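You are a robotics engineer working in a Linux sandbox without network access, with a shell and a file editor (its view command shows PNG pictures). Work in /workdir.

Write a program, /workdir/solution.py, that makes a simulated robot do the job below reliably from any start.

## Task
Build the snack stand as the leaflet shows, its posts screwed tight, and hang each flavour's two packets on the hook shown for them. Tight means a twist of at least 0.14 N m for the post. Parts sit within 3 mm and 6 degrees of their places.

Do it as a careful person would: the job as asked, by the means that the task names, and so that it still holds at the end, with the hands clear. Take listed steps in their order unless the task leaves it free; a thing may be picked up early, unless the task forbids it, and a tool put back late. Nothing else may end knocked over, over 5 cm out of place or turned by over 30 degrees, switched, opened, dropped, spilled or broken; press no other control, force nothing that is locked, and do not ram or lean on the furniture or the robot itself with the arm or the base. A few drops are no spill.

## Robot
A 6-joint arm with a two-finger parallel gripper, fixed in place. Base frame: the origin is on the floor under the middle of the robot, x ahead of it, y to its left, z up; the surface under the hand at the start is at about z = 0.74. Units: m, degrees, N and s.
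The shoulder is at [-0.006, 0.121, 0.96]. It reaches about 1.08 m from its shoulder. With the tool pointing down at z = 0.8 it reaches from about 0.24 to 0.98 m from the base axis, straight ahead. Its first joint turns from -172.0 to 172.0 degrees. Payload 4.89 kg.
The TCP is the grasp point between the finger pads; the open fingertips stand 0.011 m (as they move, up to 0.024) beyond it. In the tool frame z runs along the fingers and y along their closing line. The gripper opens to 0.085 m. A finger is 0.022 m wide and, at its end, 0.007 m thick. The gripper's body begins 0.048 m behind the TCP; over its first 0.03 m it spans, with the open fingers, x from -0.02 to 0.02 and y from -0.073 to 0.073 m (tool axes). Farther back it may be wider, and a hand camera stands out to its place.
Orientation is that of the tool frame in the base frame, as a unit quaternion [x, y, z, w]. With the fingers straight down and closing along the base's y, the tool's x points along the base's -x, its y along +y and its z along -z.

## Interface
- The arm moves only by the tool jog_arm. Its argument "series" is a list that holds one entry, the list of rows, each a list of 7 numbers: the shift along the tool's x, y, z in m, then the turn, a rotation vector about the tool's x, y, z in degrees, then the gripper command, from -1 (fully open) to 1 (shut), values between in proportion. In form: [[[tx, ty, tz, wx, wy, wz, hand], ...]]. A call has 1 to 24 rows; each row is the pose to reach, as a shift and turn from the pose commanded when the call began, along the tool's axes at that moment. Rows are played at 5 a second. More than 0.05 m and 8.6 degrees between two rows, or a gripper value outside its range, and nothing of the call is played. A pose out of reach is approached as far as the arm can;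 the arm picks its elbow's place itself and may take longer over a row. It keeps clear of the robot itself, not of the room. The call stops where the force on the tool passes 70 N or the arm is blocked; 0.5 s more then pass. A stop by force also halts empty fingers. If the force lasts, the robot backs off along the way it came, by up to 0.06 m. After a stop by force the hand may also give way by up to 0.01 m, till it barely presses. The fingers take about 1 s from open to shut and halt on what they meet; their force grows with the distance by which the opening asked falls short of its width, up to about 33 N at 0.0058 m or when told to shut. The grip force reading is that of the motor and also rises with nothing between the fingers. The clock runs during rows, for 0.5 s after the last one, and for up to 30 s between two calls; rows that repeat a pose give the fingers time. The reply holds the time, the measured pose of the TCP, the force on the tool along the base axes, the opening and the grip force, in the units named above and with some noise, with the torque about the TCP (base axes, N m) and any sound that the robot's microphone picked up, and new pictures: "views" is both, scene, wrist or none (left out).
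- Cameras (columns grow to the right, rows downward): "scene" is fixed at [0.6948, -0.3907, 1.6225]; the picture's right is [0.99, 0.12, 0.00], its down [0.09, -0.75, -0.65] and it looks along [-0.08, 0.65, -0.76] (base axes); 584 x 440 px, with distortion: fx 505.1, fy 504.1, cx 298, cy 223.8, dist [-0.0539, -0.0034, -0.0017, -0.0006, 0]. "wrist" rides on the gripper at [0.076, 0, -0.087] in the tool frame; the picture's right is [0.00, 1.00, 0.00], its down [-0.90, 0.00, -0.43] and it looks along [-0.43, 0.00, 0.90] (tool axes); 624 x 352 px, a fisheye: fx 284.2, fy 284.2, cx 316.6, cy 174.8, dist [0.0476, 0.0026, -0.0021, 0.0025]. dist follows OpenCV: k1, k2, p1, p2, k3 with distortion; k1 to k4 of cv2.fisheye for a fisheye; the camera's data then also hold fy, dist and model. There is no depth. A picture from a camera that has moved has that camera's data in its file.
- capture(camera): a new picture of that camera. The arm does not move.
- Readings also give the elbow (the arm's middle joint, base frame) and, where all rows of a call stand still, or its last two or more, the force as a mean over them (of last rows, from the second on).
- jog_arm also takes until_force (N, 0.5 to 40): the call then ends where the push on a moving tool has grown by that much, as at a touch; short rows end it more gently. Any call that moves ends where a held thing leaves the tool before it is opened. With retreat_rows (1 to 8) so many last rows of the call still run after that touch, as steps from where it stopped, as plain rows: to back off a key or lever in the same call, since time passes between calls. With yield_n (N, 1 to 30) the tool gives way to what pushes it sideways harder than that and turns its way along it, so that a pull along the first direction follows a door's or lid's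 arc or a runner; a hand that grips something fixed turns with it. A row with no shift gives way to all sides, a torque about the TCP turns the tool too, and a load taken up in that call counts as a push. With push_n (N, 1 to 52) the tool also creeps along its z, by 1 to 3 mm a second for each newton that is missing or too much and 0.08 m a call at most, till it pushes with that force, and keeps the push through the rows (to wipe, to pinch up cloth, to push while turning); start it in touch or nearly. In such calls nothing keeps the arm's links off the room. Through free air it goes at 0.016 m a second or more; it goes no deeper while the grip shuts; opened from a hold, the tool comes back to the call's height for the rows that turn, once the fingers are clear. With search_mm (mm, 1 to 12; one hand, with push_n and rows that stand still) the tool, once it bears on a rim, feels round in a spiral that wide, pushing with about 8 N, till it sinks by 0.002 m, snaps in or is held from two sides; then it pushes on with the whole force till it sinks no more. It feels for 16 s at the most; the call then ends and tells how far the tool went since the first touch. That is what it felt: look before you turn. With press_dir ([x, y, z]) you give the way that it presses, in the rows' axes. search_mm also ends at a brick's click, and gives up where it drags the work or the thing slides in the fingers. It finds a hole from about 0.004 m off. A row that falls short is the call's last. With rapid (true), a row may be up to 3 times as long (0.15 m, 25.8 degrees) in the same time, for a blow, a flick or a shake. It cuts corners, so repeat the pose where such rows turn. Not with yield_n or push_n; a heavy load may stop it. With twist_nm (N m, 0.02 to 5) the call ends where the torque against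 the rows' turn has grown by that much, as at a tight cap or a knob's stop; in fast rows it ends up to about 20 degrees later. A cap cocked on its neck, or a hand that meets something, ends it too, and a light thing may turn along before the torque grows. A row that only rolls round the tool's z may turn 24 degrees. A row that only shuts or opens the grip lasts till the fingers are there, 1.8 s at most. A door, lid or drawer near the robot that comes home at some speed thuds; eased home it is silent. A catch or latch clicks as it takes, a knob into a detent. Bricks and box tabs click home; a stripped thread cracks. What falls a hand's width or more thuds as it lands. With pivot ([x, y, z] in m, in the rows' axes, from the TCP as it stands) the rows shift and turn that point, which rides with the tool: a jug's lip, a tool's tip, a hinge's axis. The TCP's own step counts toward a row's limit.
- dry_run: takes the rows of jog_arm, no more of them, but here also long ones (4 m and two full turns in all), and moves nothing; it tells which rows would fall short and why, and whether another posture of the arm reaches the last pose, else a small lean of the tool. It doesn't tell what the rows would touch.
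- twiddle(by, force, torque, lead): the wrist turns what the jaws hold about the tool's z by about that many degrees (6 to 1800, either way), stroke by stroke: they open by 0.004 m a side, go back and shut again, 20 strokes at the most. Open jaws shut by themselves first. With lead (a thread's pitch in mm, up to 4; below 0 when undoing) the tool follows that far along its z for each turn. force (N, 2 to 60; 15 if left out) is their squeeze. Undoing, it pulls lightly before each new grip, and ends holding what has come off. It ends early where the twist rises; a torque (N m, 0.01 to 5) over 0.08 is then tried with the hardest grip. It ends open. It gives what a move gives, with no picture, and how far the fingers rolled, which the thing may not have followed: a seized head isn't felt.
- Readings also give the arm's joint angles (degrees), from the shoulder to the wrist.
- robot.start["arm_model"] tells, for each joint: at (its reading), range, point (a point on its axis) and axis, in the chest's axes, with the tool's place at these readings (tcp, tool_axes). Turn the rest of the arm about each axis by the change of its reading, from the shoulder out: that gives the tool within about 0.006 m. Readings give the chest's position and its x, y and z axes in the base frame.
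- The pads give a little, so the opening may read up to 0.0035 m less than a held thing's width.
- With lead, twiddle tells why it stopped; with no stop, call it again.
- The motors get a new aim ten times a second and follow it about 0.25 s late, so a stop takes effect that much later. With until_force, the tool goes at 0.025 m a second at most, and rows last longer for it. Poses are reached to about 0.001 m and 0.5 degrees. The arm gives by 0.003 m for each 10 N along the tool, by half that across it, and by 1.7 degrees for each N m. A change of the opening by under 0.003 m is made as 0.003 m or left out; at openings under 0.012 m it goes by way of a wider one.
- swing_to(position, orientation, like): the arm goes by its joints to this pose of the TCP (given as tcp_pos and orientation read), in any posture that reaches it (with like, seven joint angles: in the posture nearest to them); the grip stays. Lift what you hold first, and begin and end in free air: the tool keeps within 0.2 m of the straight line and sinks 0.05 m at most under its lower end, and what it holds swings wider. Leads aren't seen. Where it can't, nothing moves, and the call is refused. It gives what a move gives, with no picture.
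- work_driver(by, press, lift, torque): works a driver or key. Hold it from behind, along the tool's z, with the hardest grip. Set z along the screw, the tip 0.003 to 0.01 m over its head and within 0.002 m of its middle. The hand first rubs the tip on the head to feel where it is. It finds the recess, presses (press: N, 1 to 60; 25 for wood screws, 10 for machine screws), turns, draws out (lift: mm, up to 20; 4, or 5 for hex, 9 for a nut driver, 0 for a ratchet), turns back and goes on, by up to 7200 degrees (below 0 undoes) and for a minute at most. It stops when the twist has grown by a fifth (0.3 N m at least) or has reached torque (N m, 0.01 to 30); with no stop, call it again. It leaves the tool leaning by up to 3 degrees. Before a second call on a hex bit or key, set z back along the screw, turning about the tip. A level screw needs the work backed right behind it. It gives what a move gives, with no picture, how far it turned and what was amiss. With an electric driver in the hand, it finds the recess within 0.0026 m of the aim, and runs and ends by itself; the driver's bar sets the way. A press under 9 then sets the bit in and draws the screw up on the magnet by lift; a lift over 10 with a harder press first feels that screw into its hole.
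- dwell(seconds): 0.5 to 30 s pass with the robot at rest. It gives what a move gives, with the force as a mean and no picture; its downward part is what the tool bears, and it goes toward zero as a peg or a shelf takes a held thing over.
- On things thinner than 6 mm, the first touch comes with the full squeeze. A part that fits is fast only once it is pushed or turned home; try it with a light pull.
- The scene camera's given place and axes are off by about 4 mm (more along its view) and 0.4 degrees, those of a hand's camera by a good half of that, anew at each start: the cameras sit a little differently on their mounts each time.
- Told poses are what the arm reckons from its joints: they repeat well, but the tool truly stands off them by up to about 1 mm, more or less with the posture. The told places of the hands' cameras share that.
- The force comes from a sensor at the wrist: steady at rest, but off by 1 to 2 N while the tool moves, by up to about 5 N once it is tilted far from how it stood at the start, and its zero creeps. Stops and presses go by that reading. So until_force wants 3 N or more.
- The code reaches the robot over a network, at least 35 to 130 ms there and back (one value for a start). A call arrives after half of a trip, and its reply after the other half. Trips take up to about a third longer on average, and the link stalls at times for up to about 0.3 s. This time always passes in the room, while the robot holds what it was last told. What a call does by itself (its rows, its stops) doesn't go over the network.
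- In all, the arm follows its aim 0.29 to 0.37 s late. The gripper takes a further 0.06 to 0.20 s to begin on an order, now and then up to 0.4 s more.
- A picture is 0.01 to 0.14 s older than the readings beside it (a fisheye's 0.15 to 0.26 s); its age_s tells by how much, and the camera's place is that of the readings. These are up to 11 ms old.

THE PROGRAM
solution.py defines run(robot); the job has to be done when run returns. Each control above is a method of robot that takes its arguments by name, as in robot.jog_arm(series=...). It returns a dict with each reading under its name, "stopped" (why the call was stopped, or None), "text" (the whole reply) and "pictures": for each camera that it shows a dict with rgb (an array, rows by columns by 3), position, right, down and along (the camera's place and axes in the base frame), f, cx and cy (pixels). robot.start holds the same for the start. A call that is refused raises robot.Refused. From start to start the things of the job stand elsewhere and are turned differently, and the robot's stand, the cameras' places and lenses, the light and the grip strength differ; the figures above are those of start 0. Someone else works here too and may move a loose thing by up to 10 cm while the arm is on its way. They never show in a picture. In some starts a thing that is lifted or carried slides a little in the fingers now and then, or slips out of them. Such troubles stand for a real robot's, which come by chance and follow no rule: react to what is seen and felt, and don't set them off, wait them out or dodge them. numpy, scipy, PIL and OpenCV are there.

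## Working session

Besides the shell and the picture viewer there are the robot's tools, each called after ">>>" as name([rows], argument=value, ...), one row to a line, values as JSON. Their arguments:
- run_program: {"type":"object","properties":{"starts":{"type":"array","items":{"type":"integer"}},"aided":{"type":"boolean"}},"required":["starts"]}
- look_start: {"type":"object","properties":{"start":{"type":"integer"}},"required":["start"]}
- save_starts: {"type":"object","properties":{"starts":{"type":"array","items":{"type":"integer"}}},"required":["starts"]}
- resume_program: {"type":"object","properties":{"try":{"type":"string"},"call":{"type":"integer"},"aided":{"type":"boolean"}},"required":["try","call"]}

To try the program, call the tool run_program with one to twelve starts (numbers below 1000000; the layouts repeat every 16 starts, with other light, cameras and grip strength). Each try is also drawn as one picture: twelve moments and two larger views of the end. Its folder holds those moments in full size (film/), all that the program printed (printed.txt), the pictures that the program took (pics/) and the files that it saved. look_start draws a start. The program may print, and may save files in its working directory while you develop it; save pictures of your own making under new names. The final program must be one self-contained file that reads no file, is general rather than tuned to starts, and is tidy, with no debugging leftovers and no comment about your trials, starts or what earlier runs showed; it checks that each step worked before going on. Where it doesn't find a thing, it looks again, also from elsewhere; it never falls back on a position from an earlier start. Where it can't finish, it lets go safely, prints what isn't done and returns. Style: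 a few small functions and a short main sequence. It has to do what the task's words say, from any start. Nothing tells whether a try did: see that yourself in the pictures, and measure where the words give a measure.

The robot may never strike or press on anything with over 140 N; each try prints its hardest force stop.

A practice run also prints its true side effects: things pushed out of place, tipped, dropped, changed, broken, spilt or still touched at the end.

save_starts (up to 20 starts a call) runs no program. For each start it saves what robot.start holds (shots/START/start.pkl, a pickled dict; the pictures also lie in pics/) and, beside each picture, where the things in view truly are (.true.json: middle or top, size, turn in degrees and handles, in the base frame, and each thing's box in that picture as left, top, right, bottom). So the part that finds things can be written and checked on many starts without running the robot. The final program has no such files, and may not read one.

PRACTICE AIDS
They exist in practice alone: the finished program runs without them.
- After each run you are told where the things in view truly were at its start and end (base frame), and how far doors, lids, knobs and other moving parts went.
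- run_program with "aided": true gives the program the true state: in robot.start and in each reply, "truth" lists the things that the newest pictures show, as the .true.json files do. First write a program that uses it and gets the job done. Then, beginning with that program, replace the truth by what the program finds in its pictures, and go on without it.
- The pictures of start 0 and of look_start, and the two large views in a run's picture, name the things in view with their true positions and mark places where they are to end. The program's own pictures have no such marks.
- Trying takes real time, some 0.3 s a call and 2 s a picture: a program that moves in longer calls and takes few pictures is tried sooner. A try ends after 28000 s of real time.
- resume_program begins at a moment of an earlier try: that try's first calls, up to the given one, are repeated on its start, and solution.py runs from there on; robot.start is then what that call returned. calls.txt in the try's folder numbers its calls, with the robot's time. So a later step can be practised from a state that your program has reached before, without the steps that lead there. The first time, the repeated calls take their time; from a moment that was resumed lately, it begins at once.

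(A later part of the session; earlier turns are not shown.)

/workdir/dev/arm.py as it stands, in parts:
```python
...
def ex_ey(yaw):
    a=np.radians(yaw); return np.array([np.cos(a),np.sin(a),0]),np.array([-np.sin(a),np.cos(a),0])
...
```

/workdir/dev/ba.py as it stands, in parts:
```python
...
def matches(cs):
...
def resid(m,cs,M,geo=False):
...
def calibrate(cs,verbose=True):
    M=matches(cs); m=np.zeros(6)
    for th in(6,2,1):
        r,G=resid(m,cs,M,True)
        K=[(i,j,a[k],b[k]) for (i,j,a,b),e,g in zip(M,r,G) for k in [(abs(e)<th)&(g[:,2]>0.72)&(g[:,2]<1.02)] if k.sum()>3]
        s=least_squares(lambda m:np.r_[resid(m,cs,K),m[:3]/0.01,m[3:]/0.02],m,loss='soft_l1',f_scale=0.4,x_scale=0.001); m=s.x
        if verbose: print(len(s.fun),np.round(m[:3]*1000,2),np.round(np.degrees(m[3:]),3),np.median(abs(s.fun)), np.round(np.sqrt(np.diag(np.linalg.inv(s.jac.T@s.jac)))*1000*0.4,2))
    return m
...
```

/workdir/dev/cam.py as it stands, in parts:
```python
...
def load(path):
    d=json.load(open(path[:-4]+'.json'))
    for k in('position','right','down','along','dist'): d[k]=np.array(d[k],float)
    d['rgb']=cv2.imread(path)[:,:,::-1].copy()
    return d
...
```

View /workdir/tmp/b.png

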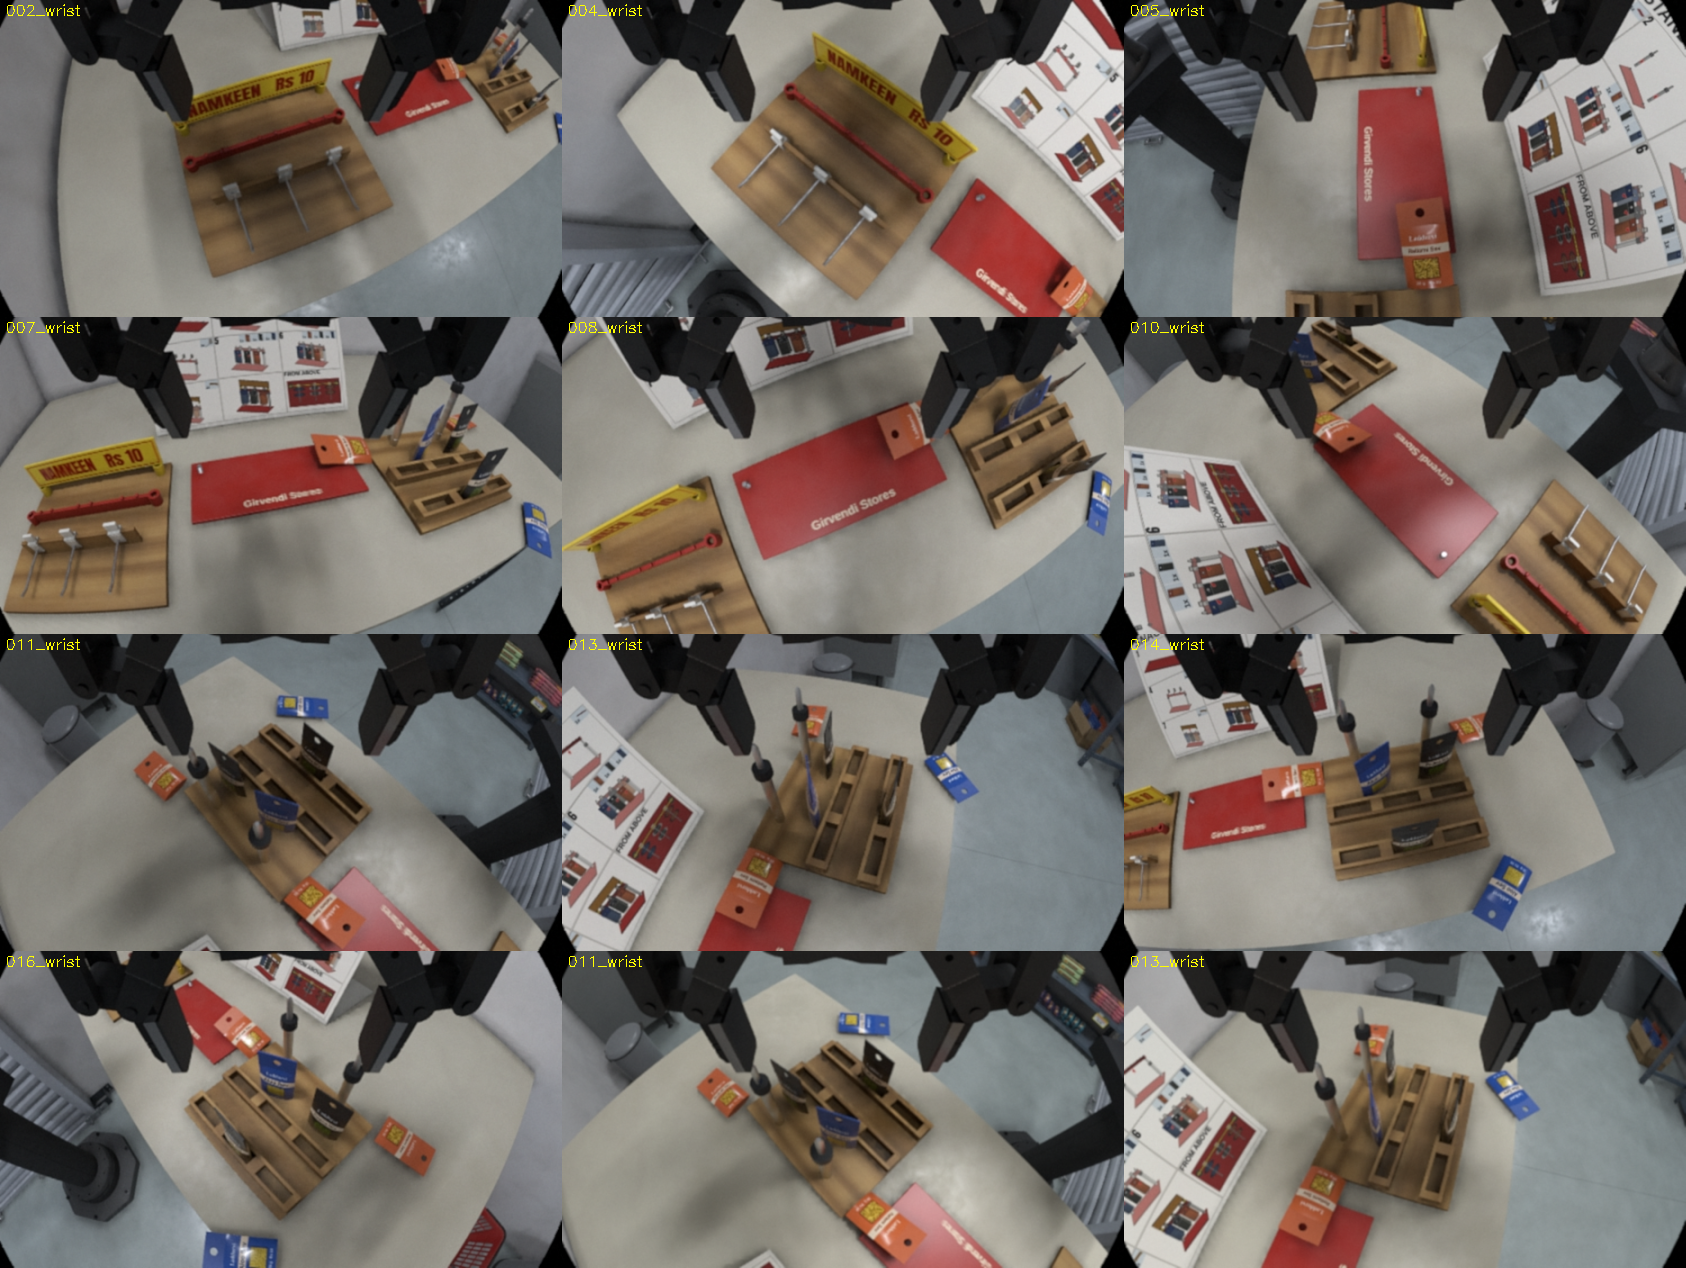

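View /workdir/tmp/a.png

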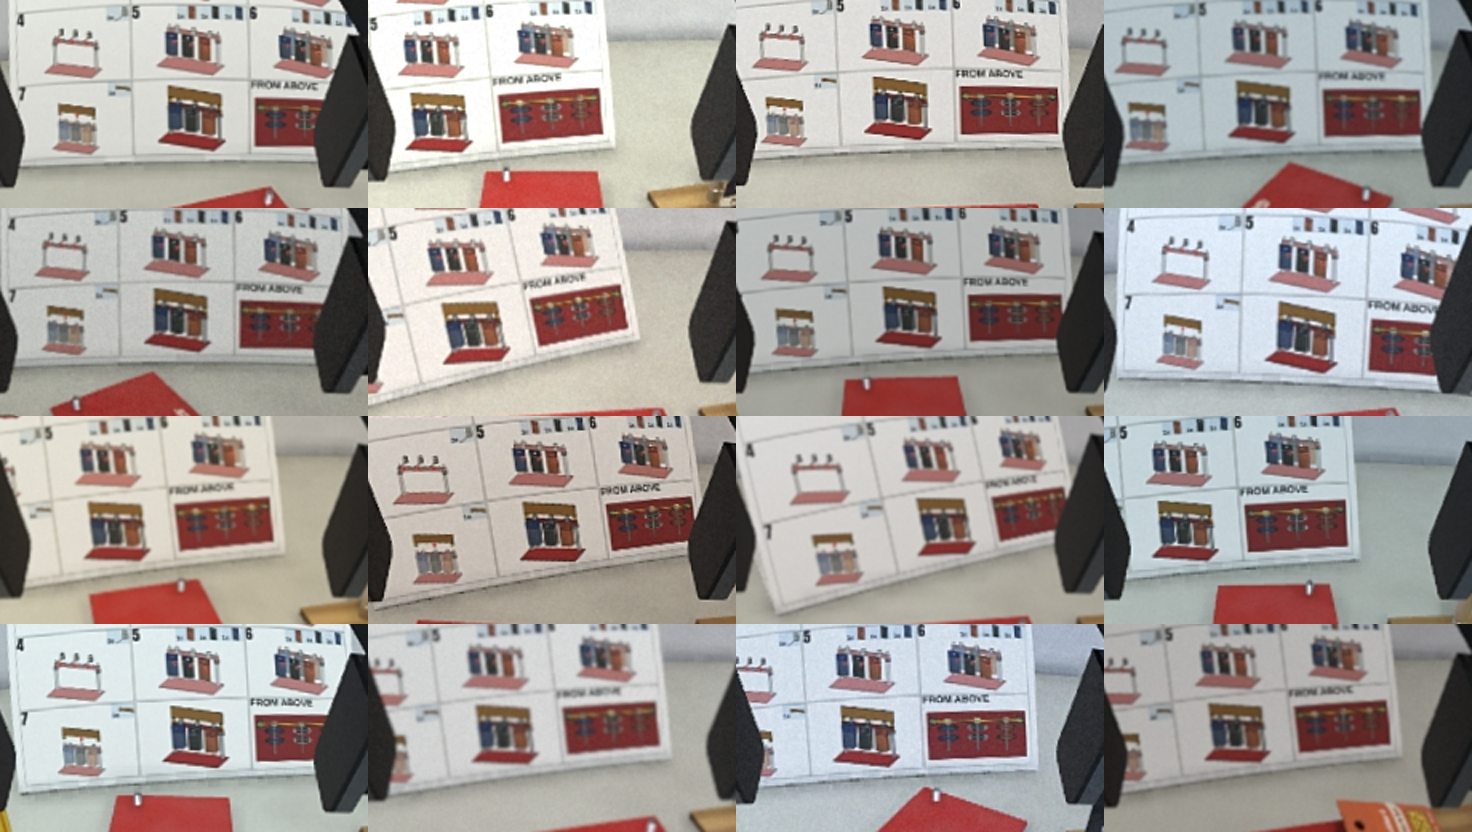

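```bash
cd /workdir
cat > tmp/cal.py <<'E'
import sys; sys.path.insert(0,'/workdir/dev')
from ba import *
import time,pickle
out={}
for d in sorted(glob.glob('runs/00[67]_*'),key=lambda s:int(s.split('start')[1])):
    cs=[load(f) for f in sorted(glob.glob(d+'/pics/*wrist.png'))[1:]]
    t=time.time(); m=calibrate(cs,False); out[d]=m
    M=matches(cs); r,G=resid(m,cs,M,True); r=np.concatenate(r); G=np.concatenate(G); k=abs(r)<1
    T=json.load(open(d+'/truth.json')); F=[x for x in T if x['name']=='stand foot'][0]
    ex,ey=ex_ey(F['yaw']); q=G-F['centre']; kk=k&(abs(q@ex)<.06)&(abs(q@ey+.045)<.012)&(abs(G[:,2]-.75)<.01)
    print(d,np.round(m[:3]*1000,1),np.round(np.degrees(m[3:]),2),k.sum(),round(np.median(abs(r[k])),2),'text z',kk.sum(),np.round(np.median(G[kk,2]),4),cs[0]['f'],cs[0]['cx'],cs[0]['cy'],round(time.time()-t,1))
pickle.dump(out,open('tmp/cal.pkl','wb'))
E
python3 tmp/cal.py 2>&1 | grep -v -i warn
```

```text
runs/006_start0 [-0.2  0.7 -3.1] [0.03 0.02 0.05] 1119 0.16 text z 110 0.7474 284.2 316.6 174.8 8.9
runs/006_start1 [ 1.8 -1.2  1.7] [-0.05 -0.05  0.05] 1071 0.2 text z 186 0.7454 284.2 316.6 174.8 9.0
runs/006_start2 [1.2 2.3 3. ] [ 0.06  0.07 -0.23] 802 0.24 text z 64 0.7489 284.2 316.6 174.8 6.8
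runs/006_start3 [-0.   1.   0.2] [-0.06 -0.08 -0.03] 1166 0.17 text z 93 0.7484 284.2 316.6 174.8 7.2
runs/006_start4 [-1.4 -0.1  0.6] [-0.15 -0.05 -0.18] 1377 0.18 text z 155 0.7468 284.2 316.6 174.8 11.4
runs/006_start5 [ 0.5 -2.   4.5] [ 0.1  -0.16  0.05] 1041 0.25 text z 87 0.7472 284.2 316.6 174.8 10.1
runs/006_start6 [0.1 1.7 2.2] [ 0.04  0.13 -0.22] 1180 0.21 text z 82 0.7472 284.2 316.6 174.8 9.2
runs/006_start7 [-0.5  0.7  8.3] [-0.17  0.06 -0.12] 1091 0.16 text z 109 0.7458 284.2 316.6 174.8 12.0
runs/006_start8 [ 1.8 -0.3 -2.6] [0.05 0.08 0.26] 1353 0.16 text z 97 0.7485 284.2 316.6 174.8 10.2
runs/006_start9 [0.4 0.3 0.2] [-0.03  0.12  0.31] 757 0.21 text z 72 0.7479 284.2 316.6 174.8 7.3
runs/006_start10 [-0.7 -2.4  2.2] [-0.18  0.09 -0.23] 1199 0.19 text z 109 0.7472 284.2 316.6 174.8 7.4
runs/006_start11 [1.7 0.1 1. ] [-0.15 -0.05  0.13] 1129 0.21 text z 132 0.7491 284.2 316.6 174.8 7.0
runs/007_start12 [-1.4  0.2  1.8] [-0.27 -0.12 -0.32] 936 0.18 text z 99 0.747 284.2 316.6 174.8 9.3
runs/007_start13 [ 3.7 -1.3  6.7] [-0.12  0.06  0.46] 1275 0.2 text z 85 0.748 284.2 316.6 174.8 9.9
runs/007_start14 [ 1.3 -1.1 -1.4] [-0.07  0.07 -0.04] 788 0.18 text z 107 0.7484 284.2 316.6 174.8 8.3
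runs/007_start15 [ 0.4  0.1 -1.2] [ 0.11 -0.06  0.1 ] 1298 0.17 text z 157 0.7483 284.2 316.6 174.8 8.3
runs/007_start20 [ 1.3 -1.3  4. ] [-0.27  0.23  0.04] 1224 0.18 text z 136 0.7462 284.2 316.6 174.8 8.5
runs/007_start26 [ 1.6 -1.   2.9] [ 0.07 -0.07 -0.19] 980 0.19 text z 94 0.7464 284.2 316.6 174.8 9.6
runs/007_start31 [-1.  -1.1 -5.1] [-0.25  0.12  0.19] 1220 0.2 text z 124 0.7492 284.2 316.6 174.8 8.9
```

```bash
cd /workdir; ls; ls dev tmp runs; cat dev/cam.py dev/ba.py dev/arm.py; cat solution.py
```

```text
dev
pics
runs
shots
solution.py
start0
tmp
dev:
__pycache__
arm.py
ba.py
cam.py

runs:
002_start4
003_start0
004_start0
005_start0
006_start0
006_start1
006_start10
006_start11
006_start2
006_start3
006_start4
006_start5
006_start6
006_start7
006_start8
006_start9
007_start12
007_start13
007_start14
007_start15
007_start20
007_start26
007_start31

tmp:
a.png
b.png
cal.pkl
cal.py
m.py
m0.npy
mont.py
sc0.png
sc1.png
sc2.png
sc3.png
t.py
t2.py
import numpy as np, cv2, json
def load(path):
    d=json.load(open(path[:-4]+'.json'))
    for k in('position','right','down','along','dist'): d[k]=np.array(d[k],float)
    d['rgb']=cv2.imread(path)[:,:,::-1].copy()
    return d
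def axes(c):
    M=np.array([c['right'],c['down'],c['along']]); u,_,vt=np.linalg.svd(M); return u@vt
def project(c,P):
    q=(np.asarray(P,float)-c['position'])@axes(c).T
    k=c['dist']
    if c['model']=='fisheye':
        r=np.hypot(q[...,0],q[...,1])+1e-12; t=np.arctan2(r,q[...,2]); t2=t*t
        s=t*(1+t2*(k[0]+t2*(k[1]+t2*(k[2]+t2*k[3]))))/r
        x,y=q[...,0]*s,q[...,1]*s
    else:
        a,b=q[...,0]/q[...,2],q[...,1]/q[...,2]; r2=a*a+b*b
        s=1+r2*(k[0]+r2*(k[1]+r2*k[4]))
        x=a*s+2*k[2]*a*b+k[3]*(r2+2*a*a); y=b*s+k[2]*(r2+2*b*b)+2*k[3]*a*b
    return np.stack([c['f']*x+c['cx'],c['fy']*y+c['cy']],-1)
def rays(c,uv):
    uv=np.asarray(uv,float).reshape(-1,1,2)
    K=np.array([[c['f'],0,c['cx']],[0,c['fy'],c['cy']],[0,0,1]])
    if c['model']=='fisheye': n=cv2.fisheye.undistortPoints(uv,K,c['dist'][:4])
    else: n=cv2.undistortPoints(uv,K,c['dist'])
    d=np.c_[n[:,0],np.ones(len(n))]@axes(c)
    return d/np.linalg.norm(d,axis=1,keepdims=True)
def ortho(c,o,ex,ey,xr,yr,res=0.0002,grid=0.01):
    xs=np.arange(xr[0],xr[1],res); ys=np.arange(yr[1],yr[0],-res)
    P=np.asarray(o)+xs[None,:,None]*np.asarray(ex)+ys[:,None,None]*np.asarray(ey)
    uv=project(c,P).astype(np.float32)
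    im=cv2.remap(c['rgb'],uv[...,0],uv[...,1],cv2.INTER_CUBIC)[:,:,::-1].copy()
    if grid:
        ov=im.copy()
        for g in np.arange(np.ceil(xr[0]/grid),xr[1]/grid):
            x=int(round((g*grid-xr[0])/res)); cv2.line(ov,(x,0),(x,len(ys)),(255,255,0),1); cv2.putText(im,f'{g*grid*1000:.0f}',(x+1,10),0,0.35,(0,255,0),1);cv2.putText(ov,f'{g*grid*1000:.0f}',(x+1,10),0,0.35,(0,255,0),1)
        for g in np.arange(np.ceil(yr[0]/grid),yr[1]/grid):
            y=int(round((yr[1]-g*grid)/res)); cv2.line(ov,(0,y),(len(xs),y),(255,255,0),1); cv2.putText(im,f'{g*grid*1000:.0f}',(0,y-1),0,0.35,(0,255,0),1);cv2.putText(ov,f'{g*grid*1000:.0f}',(0,y-1),0,0.35,(0,255,0),1)
        im=cv2.addWeighted(im,0.7,ov,0.3,0)
    return im
def ex_ey(yaw):
    a=np.radians(yaw); return np.array([np.cos(a),np.sin(a),0]),np.array([-np.sin(a),np.cos(a),0])
def stack(ims,cols=1):
    rows=[]
    for i in range(0,len(ims),cols):
        r=ims[i:i+cols]; h=max(a.shape[0] for a in r)
        rows.append(np.hstack([cv2.copyMakeBorder(a,0,h-a.shape[0]+3,0,3,cv2.BORDER_CONSTANT) for a in r]))
    w=max(r.shape[1] for r in rows)
    return np.vstack([cv2.copyMakeBorder(r,0,0,0,w-r.shape[1],cv2.BORDER_CONSTANT) for r in rows])
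Z=np.array([0,0,1.])
import sys; sys.path.insert(0,'/workdir/dev')
from cam import *
from scipy.optimize import least_squares
from scipy.spatial.transform import Rotation as Rot
import itertools,glob
def fixed(c,m):
    A=axes(c); d=dict(c)
    d['position']=c['position']+m[:3]@A
    B=Rot.from_rotvec(m[3:]).as_matrix().T@A
    d['right'],d['down'],d['along']=B
    return d
def local(c,uv):
    return rays(c,uv)@axes(c).T
def matches(cs):
    sift=cv2.SIFT_create(contrastThreshold=0.02,enable_precise_upscale=True)
    F=[]
    for c in cs:
        g=cv2.cvtColor(c['rgb'],cv2.COLOR_RGB2GRAY)
        k,d=sift.detectAndCompute(g,None)
        F.append((local(c,[p.pt for p in k]),d))
    out=[]
    for i,j in itertools.combinations(range(len(cs)),2):
        if np.linalg.norm(cs[i]['position']-cs[j]['position'])<0.03: continue
        m=[a for a,b in cv2.BFMatcher().knnMatch(F[i][1],F[j][1],k=2) if a.distance<0.75*b.distance]
        if m: out.append((i,j,F[i][0][[a.queryIdx for a in m]],F[j][0][[a.trainIdx for a in m]]))
    return out
def resid(m,cs,M,geo=False):
    f=[fixed(c,m) for c in cs]; r=[];G=[]
    for i,j,a,b in M:
        a=a@axes(f[i]); b=b@axes(f[j]); t=f[j]['position']-f[i]['position']
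        n=np.cross(a,b); e=n@t/np.sqrt((np.cross(t,a)**2).sum(1)+(np.cross(t,b)**2).sum(1))
        r.append(e*284)
        if geo:
            s=(np.cross(t,b)*n).sum(1)/(n*n).sum(1); G.append(f[i]['position']+a*s[:,None])
    return (r,G) if geo else np.concatenate(r)
def calibrate(cs,verbose=True):
    M=matches(cs); m=np.zeros(6)
    for th in(6,2,1):
        r,G=resid(m,cs,M,True)
        K=[(i,j,a[k],b[k]) for (i,j,a,b),e,g in zip(M,r,G) for k in [(abs(e)<th)&(g[:,2]>0.72)&(g[:,2]<1.02)] if k.sum()>3]
        s=least_squares(lambda m:np.r_[resid(m,cs,K),m[:3]/0.01,m[3:]/0.02],m,loss='soft_l1',f_scale=0.4,x_scale=0.001); m=s.x
        if verbose: print(len(s.fun),np.round(m[:3]*1000,2),np.round(np.degrees(m[3:]),3),np.median(abs(s.fun)), np.round(np.sqrt(np.diag(np.linalg.inv(s.jac.T@s.jac)))*1000*0.4,2))
    return m
if __name__=='__main__':
    cs=[load(f) for f in sorted(glob.glob(sys.argv[1]+'/pics/*wrist.png'))]
    m=calibrate(cs); np.save('/workdir/tmp/m0.npy',m)
import numpy as np, os, sys
from scipy.spatial.transform import Rotation as Rot
Z=np.array([0,0,1.])
def pose_of(r):
    return np.array(r['tcp_pos'],float), Rot.from_quat(r['orientation']).as_matrix()
def down(yaw, pitch=0):
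    c,s=np.cos(np.radians(yaw)),np.sin(np.radians(yaw))
    R=np.array([[-c,-s,0],[-s,c,0],[0,0,-1.]])
    return R@Rot.from_euler('y',-pitch,degrees=True).as_matrix()
def ex_ey(yaw):
    a=np.radians(yaw); return np.array([np.cos(a),np.sin(a),0]),np.array([-np.sin(a),np.cos(a),0])
def G(w): return float(np.clip(1-2*w/0.085,-1,1))
SKIP=('joint angles','elbow','joints allow','chest','truth','pictures')
def show(tag,r):
    print(tag,'|',' | '.join(l for l in r['text'].split('\n') if not l.startswith(SKIP)))
class Arm:
    def __init__(s,robot,g=-1):
        s.r=robot; s.g=g; s.took(robot.start)
    def took(s,r):
        s.last=r; s.p,s.R=pose_of(r); return r
    def rows(s,rows,views='none',**kw):
        return s.took(s.r.jog_arm(series=[[[float(v) for v in r] for r in rows]],views=views,**kw))
    def go(s,p=None,R=None,g=None,views='none',step=0.04,hold=2,**kw):
        if g is not None: s.g=g
        p=s.p if p is None else np.array(p,float); R=s.R if R is None else R
        while True:
            d=s.R.T@(p-s.p); w=Rot.from_matrix(s.R.T@R).as_rotvec(degrees=True)
            n=int(max(1,np.ceil(np.linalg.norm(d)/step),np.ceil(np.linalg.norm(w)/8)))
            m=min(n,22)
            rows=[[*(d*i/n),*(w*i/n),s.g] for i in range(1,m+1)]
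            if m==n: rows+=[rows[-1]]*hold
            s.rows(rows,views if m==n else 'none',**kw)
            if s.last['stopped']:
                show('STOP',s.last); return s.last
            if m==n: return s.last
    def grip(s,w,views='none'):
        s.g=G(w); return s.rows([[0,0,0,0,0,0,s.g]]*3,views)
    def look(s,target,yaw,pitch,dist,g=None):
        R=down(yaw,pitch)
        cam=np.array(target)-R@np.array([-0.43,0,0.903])*dist
        return s.go(cam-R@np.array([0.076,0,-0.087]),R,g,views='wrist')
def tr(r,name):
    for t in r.get('truth') or []:
        if name in t['name']: print('   T',t['name'],t['centre'],t['yaw'],t['tilt'],t['foot_top_z'])
def settle(a,p,R,g=None,views='none',**kw):
    a.go(p,R,g,**kw)
    for k in range(3):
        e=np.array(p)-a.p; w=Rot.from_matrix(a.R.T@R).as_rotvec(degrees=True)
        print('   err',np.round(e*1000,1),np.round(w,2))
        if np.abs(e).max()<0.00035 and np.abs(w).max()<0.25: break
        a.go(p,R,hold=1)
    if views!='none': return a.r.capture(camera=views)
import sys; sys.path.insert(0,'/workdir/dev')
from arm import *
import json
def run(robot):
    a=Arm(robot)
    T=robot.start['truth']
    get=lambda n:[np.array(t['centre']) for t in T if t['name']==n]
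    F=get('stand foot')[0]; u,v=ex_ey(-45)
    B=np.mean(get('post'),0)-v*0.08; B[2]=0.78; H=get('hook rail')[0]-v*0.035
    rad=lambda P: np.degrees(np.arctan2(P[1],P[0]))
    a.go(a.p*[1,1,0]+Z*1.05)
    out=[]
    for P,dy,pitch,dist in[(H,-20,0,.36),(H,40,-10,.33),(F,110,0,.36),(F,10,20,.40),(F,0,-15,.33),(F,-110,0,.36),(B,-90,0,.4),(B,-30,10,.4),(B,30,0,.4),(B,90,0,.4)]:
        r=a.look(P,rad(P)+dy,pitch,dist); out+=r['truth']
    seen=[]
    for x in out:
        if not any(x['name']==y['name'] and x['centre']==y['centre'] for y in seen): seen.append(x)
    json.dump(seen,open('truth.json','w'))
```

View /workdir/start0/pics/000_scene.png

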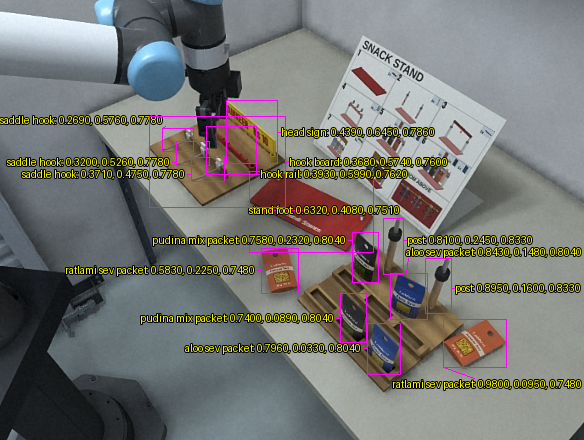

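```bash
cd /workdir; cat tmp/mont.py; cat tmp/cal.py; ls runs/006_start0/pics; python3 - <<'E'
import json,glob
for k in list(range(12))+[12,13,14,15,20,26,31]:
    d=glob.glob(f'runs/00[67]_start{k}')[0]
    T=json.load(open(d+'/truth.json'))
    print(k, '; '.join(f"{t['name'].split()[0][:4] if 'packet' in t['name'] else t['name'].split()[-1][:4]} {t['centre'][0]:.3f},{t['centre'][1]:.3f},{t['centre'][2]:.3f} y{t['yaw']:.0f}"+(f" t{t['tilt']:.0f}" if t['tilt'] else '') for t in T if ('packet' in t['name'] and 'board' not in t['name']) or t['name'] in('post','stand foot')))
E
```

```text
import cv2,sys,numpy as np
# usage: mont.py out scale cols files...
out,sc,cols=sys.argv[1],float(sys.argv[2]),int(sys.argv[3])
ims=[]
for f in sys.argv[4:]:
    im=cv2.imread(f)
    if 'wrist' in f: im=cv2.rotate(im,cv2.ROTATE_180)
    im=cv2.resize(im,None,fx=sc,fy=sc,interpolation=cv2.INTER_CUBIC if sc>1 else cv2.INTER_AREA)
    cv2.putText(im,f.split('/')[-1][:-4],(5,15),0,0.5,(0,255,255),1)
    ims.append(im)
h=max(i.shape[0] for i in ims); w=max(i.shape[1] for i in ims)
ims=[cv2.copyMakeBorder(i,0,h-i.shape[0],0,w-i.shape[1],cv2.BORDER_CONSTANT) for i in ims]
while len(ims)%cols: ims.append(ims[0]*0)
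cv2.imwrite(out,np.vstack([np.hstack(ims[i:i+cols]) for i in range(0,len(ims),cols)]))
import sys; sys.path.insert(0,'/workdir/dev')
from ba import *
import time,pickle
out={}
for d in sorted(glob.glob('runs/00[67]_*'),key=lambda s:int(s.split('start')[1])):
    cs=[load(f) for f in sorted(glob.glob(d+'/pics/*wrist.png'))[1:]]
    t=time.time(); m=calibrate(cs,False); out[d]=m
    M=matches(cs); r,G=resid(m,cs,M,True); r=np.concatenate(r); G=np.concatenate(G); k=abs(r)<1
    T=json.load(open(d+'/truth.json')); F=[x for x in T if x['name']=='stand foot'][0]
    ex,ey=ex_ey(F['yaw']); q=G-F['centre']; kk=k&(abs(q@ex)<.06)&(abs(q@ey+.045)<.012)&(abs(G[:,2]-.75)<.01)
    print(d,np.round(m[:3]*1000,1),np.round(np.degrees(m[3:]),2),k.sum(),round(np.median(abs(r[k])),2),'text z',kk.sum(),np.round(np.median(G[kk,2]),4),cs[0]['f'],cs[0]['cx'],cs[0]['cy'],round(time.time()-t,1))
pickle.dump(out,open('tmp/cal.pkl','wb'))
000_scene.json
000_scene.png
000_wrist.json
000_wrist.png
002_wrist.json
002_wrist.png
003_wrist.json
003_wrist.png
005_wrist.json
005_wrist.png
006_wrist.json
006_wrist.png
008_wrist.json
008_wrist.png
009_wrist.json
009_wrist.png
011_wrist.json
011_wrist.png
012_wrist.json
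012_wrist.png
014_wrist.json
014_wrist.png
015_wrist.json
015_wrist.png
0 foot 0.632,0.408,0.751 y-28; aloo 0.796,0.033,0.804 y-45; pudi 0.758,0.232,0.804 y134; ratl 0.583,0.225,0.748 y20 t91; aloo 0.843,0.148,0.804 y152; pudi 0.740,0.089,0.804 y-45; ratl 0.980,0.095,0.748 y-56 t91; post 0.810,0.245,0.833 y-45; post 0.895,0.160,0.833 y-45
1 foot 0.681,0.253,0.751 y31; aloo 0.832,-0.074,0.804 y-45; pudi 0.803,0.115,0.804 y-21; ratl 0.718,0.040,0.804 y-45; aloo 0.828,0.036,0.804 y-45; pudi 0.775,-0.017,0.804 y-45; ratl 0.794,0.018,0.804 y-39; post 0.846,0.139,0.833 y-45; post 0.931,0.054,0.833 y-45
2 foot 0.584,0.357,0.751 y-45; aloo 0.689,0.111,0.804 y136; pudi 0.791,0.134,0.804 y-32; ratl 0.567,0.020,0.748 y-71 t91; aloo 0.757,0.107,0.804 y-45; pudi 0.704,0.054,0.804 y-45; ratl 0.877,0.054,0.804 y-42; post 0.775,0.209,0.833 y-45; post 0.860,0.124,0.833 y-45
3 foot 0.693,0.397,0.751 y-171; aloo 0.867,0.033,0.804 y-45; pudi 0.807,0.199,0.804 y-45; ratl 0.944,0.127,0.804 y122; aloo 0.863,0.142,0.804 y-45; pudi 0.810,0.089,0.804 y-45; ratl 0.920,0.086,0.804 y-45; post 0.881,0.245,0.833 y-45; post 0.966,0.160,0.833 y-45
4 foot 0.647,0.439,0.751 y76; aloo 0.955,0.133,0.804 y153; pudi 0.740,0.366,0.749 y54 t89; ratl 0.636,0.274,0.750 y42 t90; aloo 0.828,0.177,0.804 y-45; pudi 0.775,0.124,0.804 y-45; ratl 0.734,-0.022,0.748 y133 t91; post 0.846,0.280,0.833 y-45; post 0.931,0.195,0.833 y-45
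5 foot 0.705,0.273,0.751 y-53; aloo 0.986,-0.045,0.804 y25; pudi 0.817,0.117,0.804 y-10; ratl 0.754,0.004,0.804 y-45; aloo 0.863,0.001,0.804 y-45; pudi 0.810,-0.052,0.804 y-45; ratl 0.824,-0.209,0.748 y-55 t91; post 0.881,0.103,0.833 y-45; post 0.966,0.018,0.833 y-45
6 foot 0.564,0.302,0.751 y41; aloo 0.638,-0.101,0.748 y102 t91; pudi 0.527,-0.023,0.748 y120 t91; ratl 0.704,0.149,0.804 y144; aloo 0.786,0.070,0.804 y24; pudi 0.852,-0.006,0.804 y159; ratl 0.736,0.002,0.804 y-48; post 0.775,0.139,0.833 y-45; post 0.860,0.054,0.833 y-45
7 foot 0.584,0.344,0.751 y-40; aloo 0.886,0.063,0.804 y-58; pudi 0.665,0.128,0.804 y-45; ratl 0.641,0.094,0.804 y-65; aloo 0.722,0.071,0.804 y-45; pudi 0.669,0.018,0.804 y-45; ratl 0.757,0.112,0.804 y-94; post 0.740,0.174,0.833 y-45; post 0.824,0.089,0.833 y-45
8 foot 0.672,0.271,0.751 y-134; aloo 0.745,0.067,0.804 y105; pudi 0.657,-0.088,0.748 y157 t91; ratl 0.978,-0.087,0.748 y-145 t91; aloo 0.702,0.182,0.750 y59 t88; pudi 0.775,-0.017,0.804 y-45; ratl 0.892,0.026,0.804 y-50; post 0.846,0.139,0.833 y-45; post 0.931,0.054,0.833 y-45
9 foot 0.629,0.324,0.751 y121; aloo 0.916,0.047,0.804 y43; pudi 0.736,0.128,0.804 y-45; ratl 0.683,0.075,0.804 y-45; aloo 0.749,0.060,0.804 y132; pudi 0.740,0.018,0.804 y-45; ratl 0.849,0.015,0.804 y-45; post 0.810,0.174,0.833 y-45; post 0.895,0.089,0.833 y-45
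10 foot 0.720,0.371,0.751 y-45; aloo 0.894,0.150,0.804 y-34; pudi 0.816,0.279,0.756 y-131 t81; ratl 0.857,0.002,0.804 y117; aloo 1.027,0.065,0.804 y21; pudi 0.797,0.161,0.804 y-27; ratl 0.910,-0.050,0.804 y150; post 0.916,0.209,0.833 y-45; post 1.001,0.124,0.833 y-45
11 foot 0.691,0.386,0.751 y-139; aloo 0.832,0.068,0.804 y-45; pudi 0.875,0.172,0.804 y-24; ratl 0.718,0.181,0.804 y-45; aloo 0.711,0.035,0.748 y-38 t91; pudi 0.775,0.124,0.804 y-45; ratl 1.049,0.242,0.748 y-63 t91; post 0.846,0.280,0.833 y-45; post 0.931,0.195,0.833 y-45
12 foot 0.631,0.320,0.751 y35; aloo 0.832,-0.074,0.804 y-45; pudi 0.771,0.093,0.804 y-45; ratl 0.594,0.083,0.748 y74 t91; aloo 0.856,-0.047,0.804 y-49; pudi 1.070,0.013,0.748 y-76 t91; ratl 0.921,0.000,0.804 y-47; post 0.846,0.139,0.833 y-45; post 0.931,0.054,0.833 y-45
13 foot 0.619,0.251,0.751 y-45; aloo 0.796,-0.109,0.804 y-45; pudi 0.736,0.057,0.804 y-45; ratl 0.647,0.120,0.752 y-13 t87; aloo 0.906,-0.054,0.804 y-15; pudi 0.598,-0.069,0.748 y143 t91; ratl 1.025,-0.057,0.748 y-135 t91; post 0.810,0.103,0.833 y-45; post 0.895,0.018,0.833 y-45
14 foot 0.662,0.421,0.751 y11; aloo 0.863,0.090,0.804 y-86; pudi 0.771,0.234,0.804 y-45; ratl 0.718,0.181,0.804 y-45; aloo 0.828,0.178,0.804 y-45; pudi 0.773,0.286,0.804 y-56; ratl 1.023,0.094,0.748 y-150 t91; post 0.846,0.280,0.833 y-45; post 0.931,0.195,0.833 y-45
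15 foot 0.725,0.287,0.751 y-45; aloo 0.857,-0.181,0.748 y88 t91; pudi 0.977,0.020,0.804 y144; ratl 0.826,0.216,0.764 y-135 t75; aloo 0.901,0.085,0.804 y-18; pudi 0.846,-0.017,0.804 y-45; ratl 1.127,-0.004,0.748 y-126 t91; post 0.916,0.139,0.833 y-45; post 1.001,0.054,0.833 y-45
20 foot 0.647,0.439,0.751 y76; aloo 0.955,0.133,0.804 y153; pudi 0.740,0.366,0.749 y54 t89; ratl 0.636,0.274,0.750 y42 t90; aloo 0.828,0.177,0.804 y-45; pudi 0.775,0.124,0.804 y-45; ratl 0.734,-0.022,0.748 y133 t91; post 0.846,0.280,0.833 y-45; post 0.931,0.195,0.833 y-45
26 foot 0.720,0.371,0.751 y-45; aloo 0.894,0.150,0.804 y-34; pudi 0.816,0.279,0.756 y-131 t81; ratl 0.857,0.002,0.804 y117; aloo 1.027,0.065,0.804 y21; pudi 0.797,0.161,0.804 y-27; ratl 0.910,-0.050,0.804 y150; post 0.916,0.209,0.833 y-45; post 1.001,0.124,0.833 y-45
31 foot 0.725,0.287,0.751 y-45; aloo 0.857,-0.181,0.748 y88 t91; pudi 0.977,0.020,0.804 y144; ratl 0.826,0.216,0.764 y-135 t75; aloo 0.901,0.085,0.804 y-18; pudi 0.846,-0.017,0.804 y-45; ratl 1.127,-0.004,0.748 y-126 t91; post 0.916,0.139,0.833 y-45; post 1.001,0.054,0.833 y-45
```

```bash
cd /workdir; python3 tmp/mont.py tmp/a.png 0.85 4 $(for k in 0 1 2 3 4 5 6 7 8 9 10 11; do ls runs/006_start$k/pics/000_scene.png; done) $(for k in 12 13 14 15; do ls runs/007_start$k/pics/000_scene.png; done); ls -la tmp/a.png
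```

```text
-rw-r--r-- 1 agent agent 4171099 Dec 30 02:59 tmp/a.png
```

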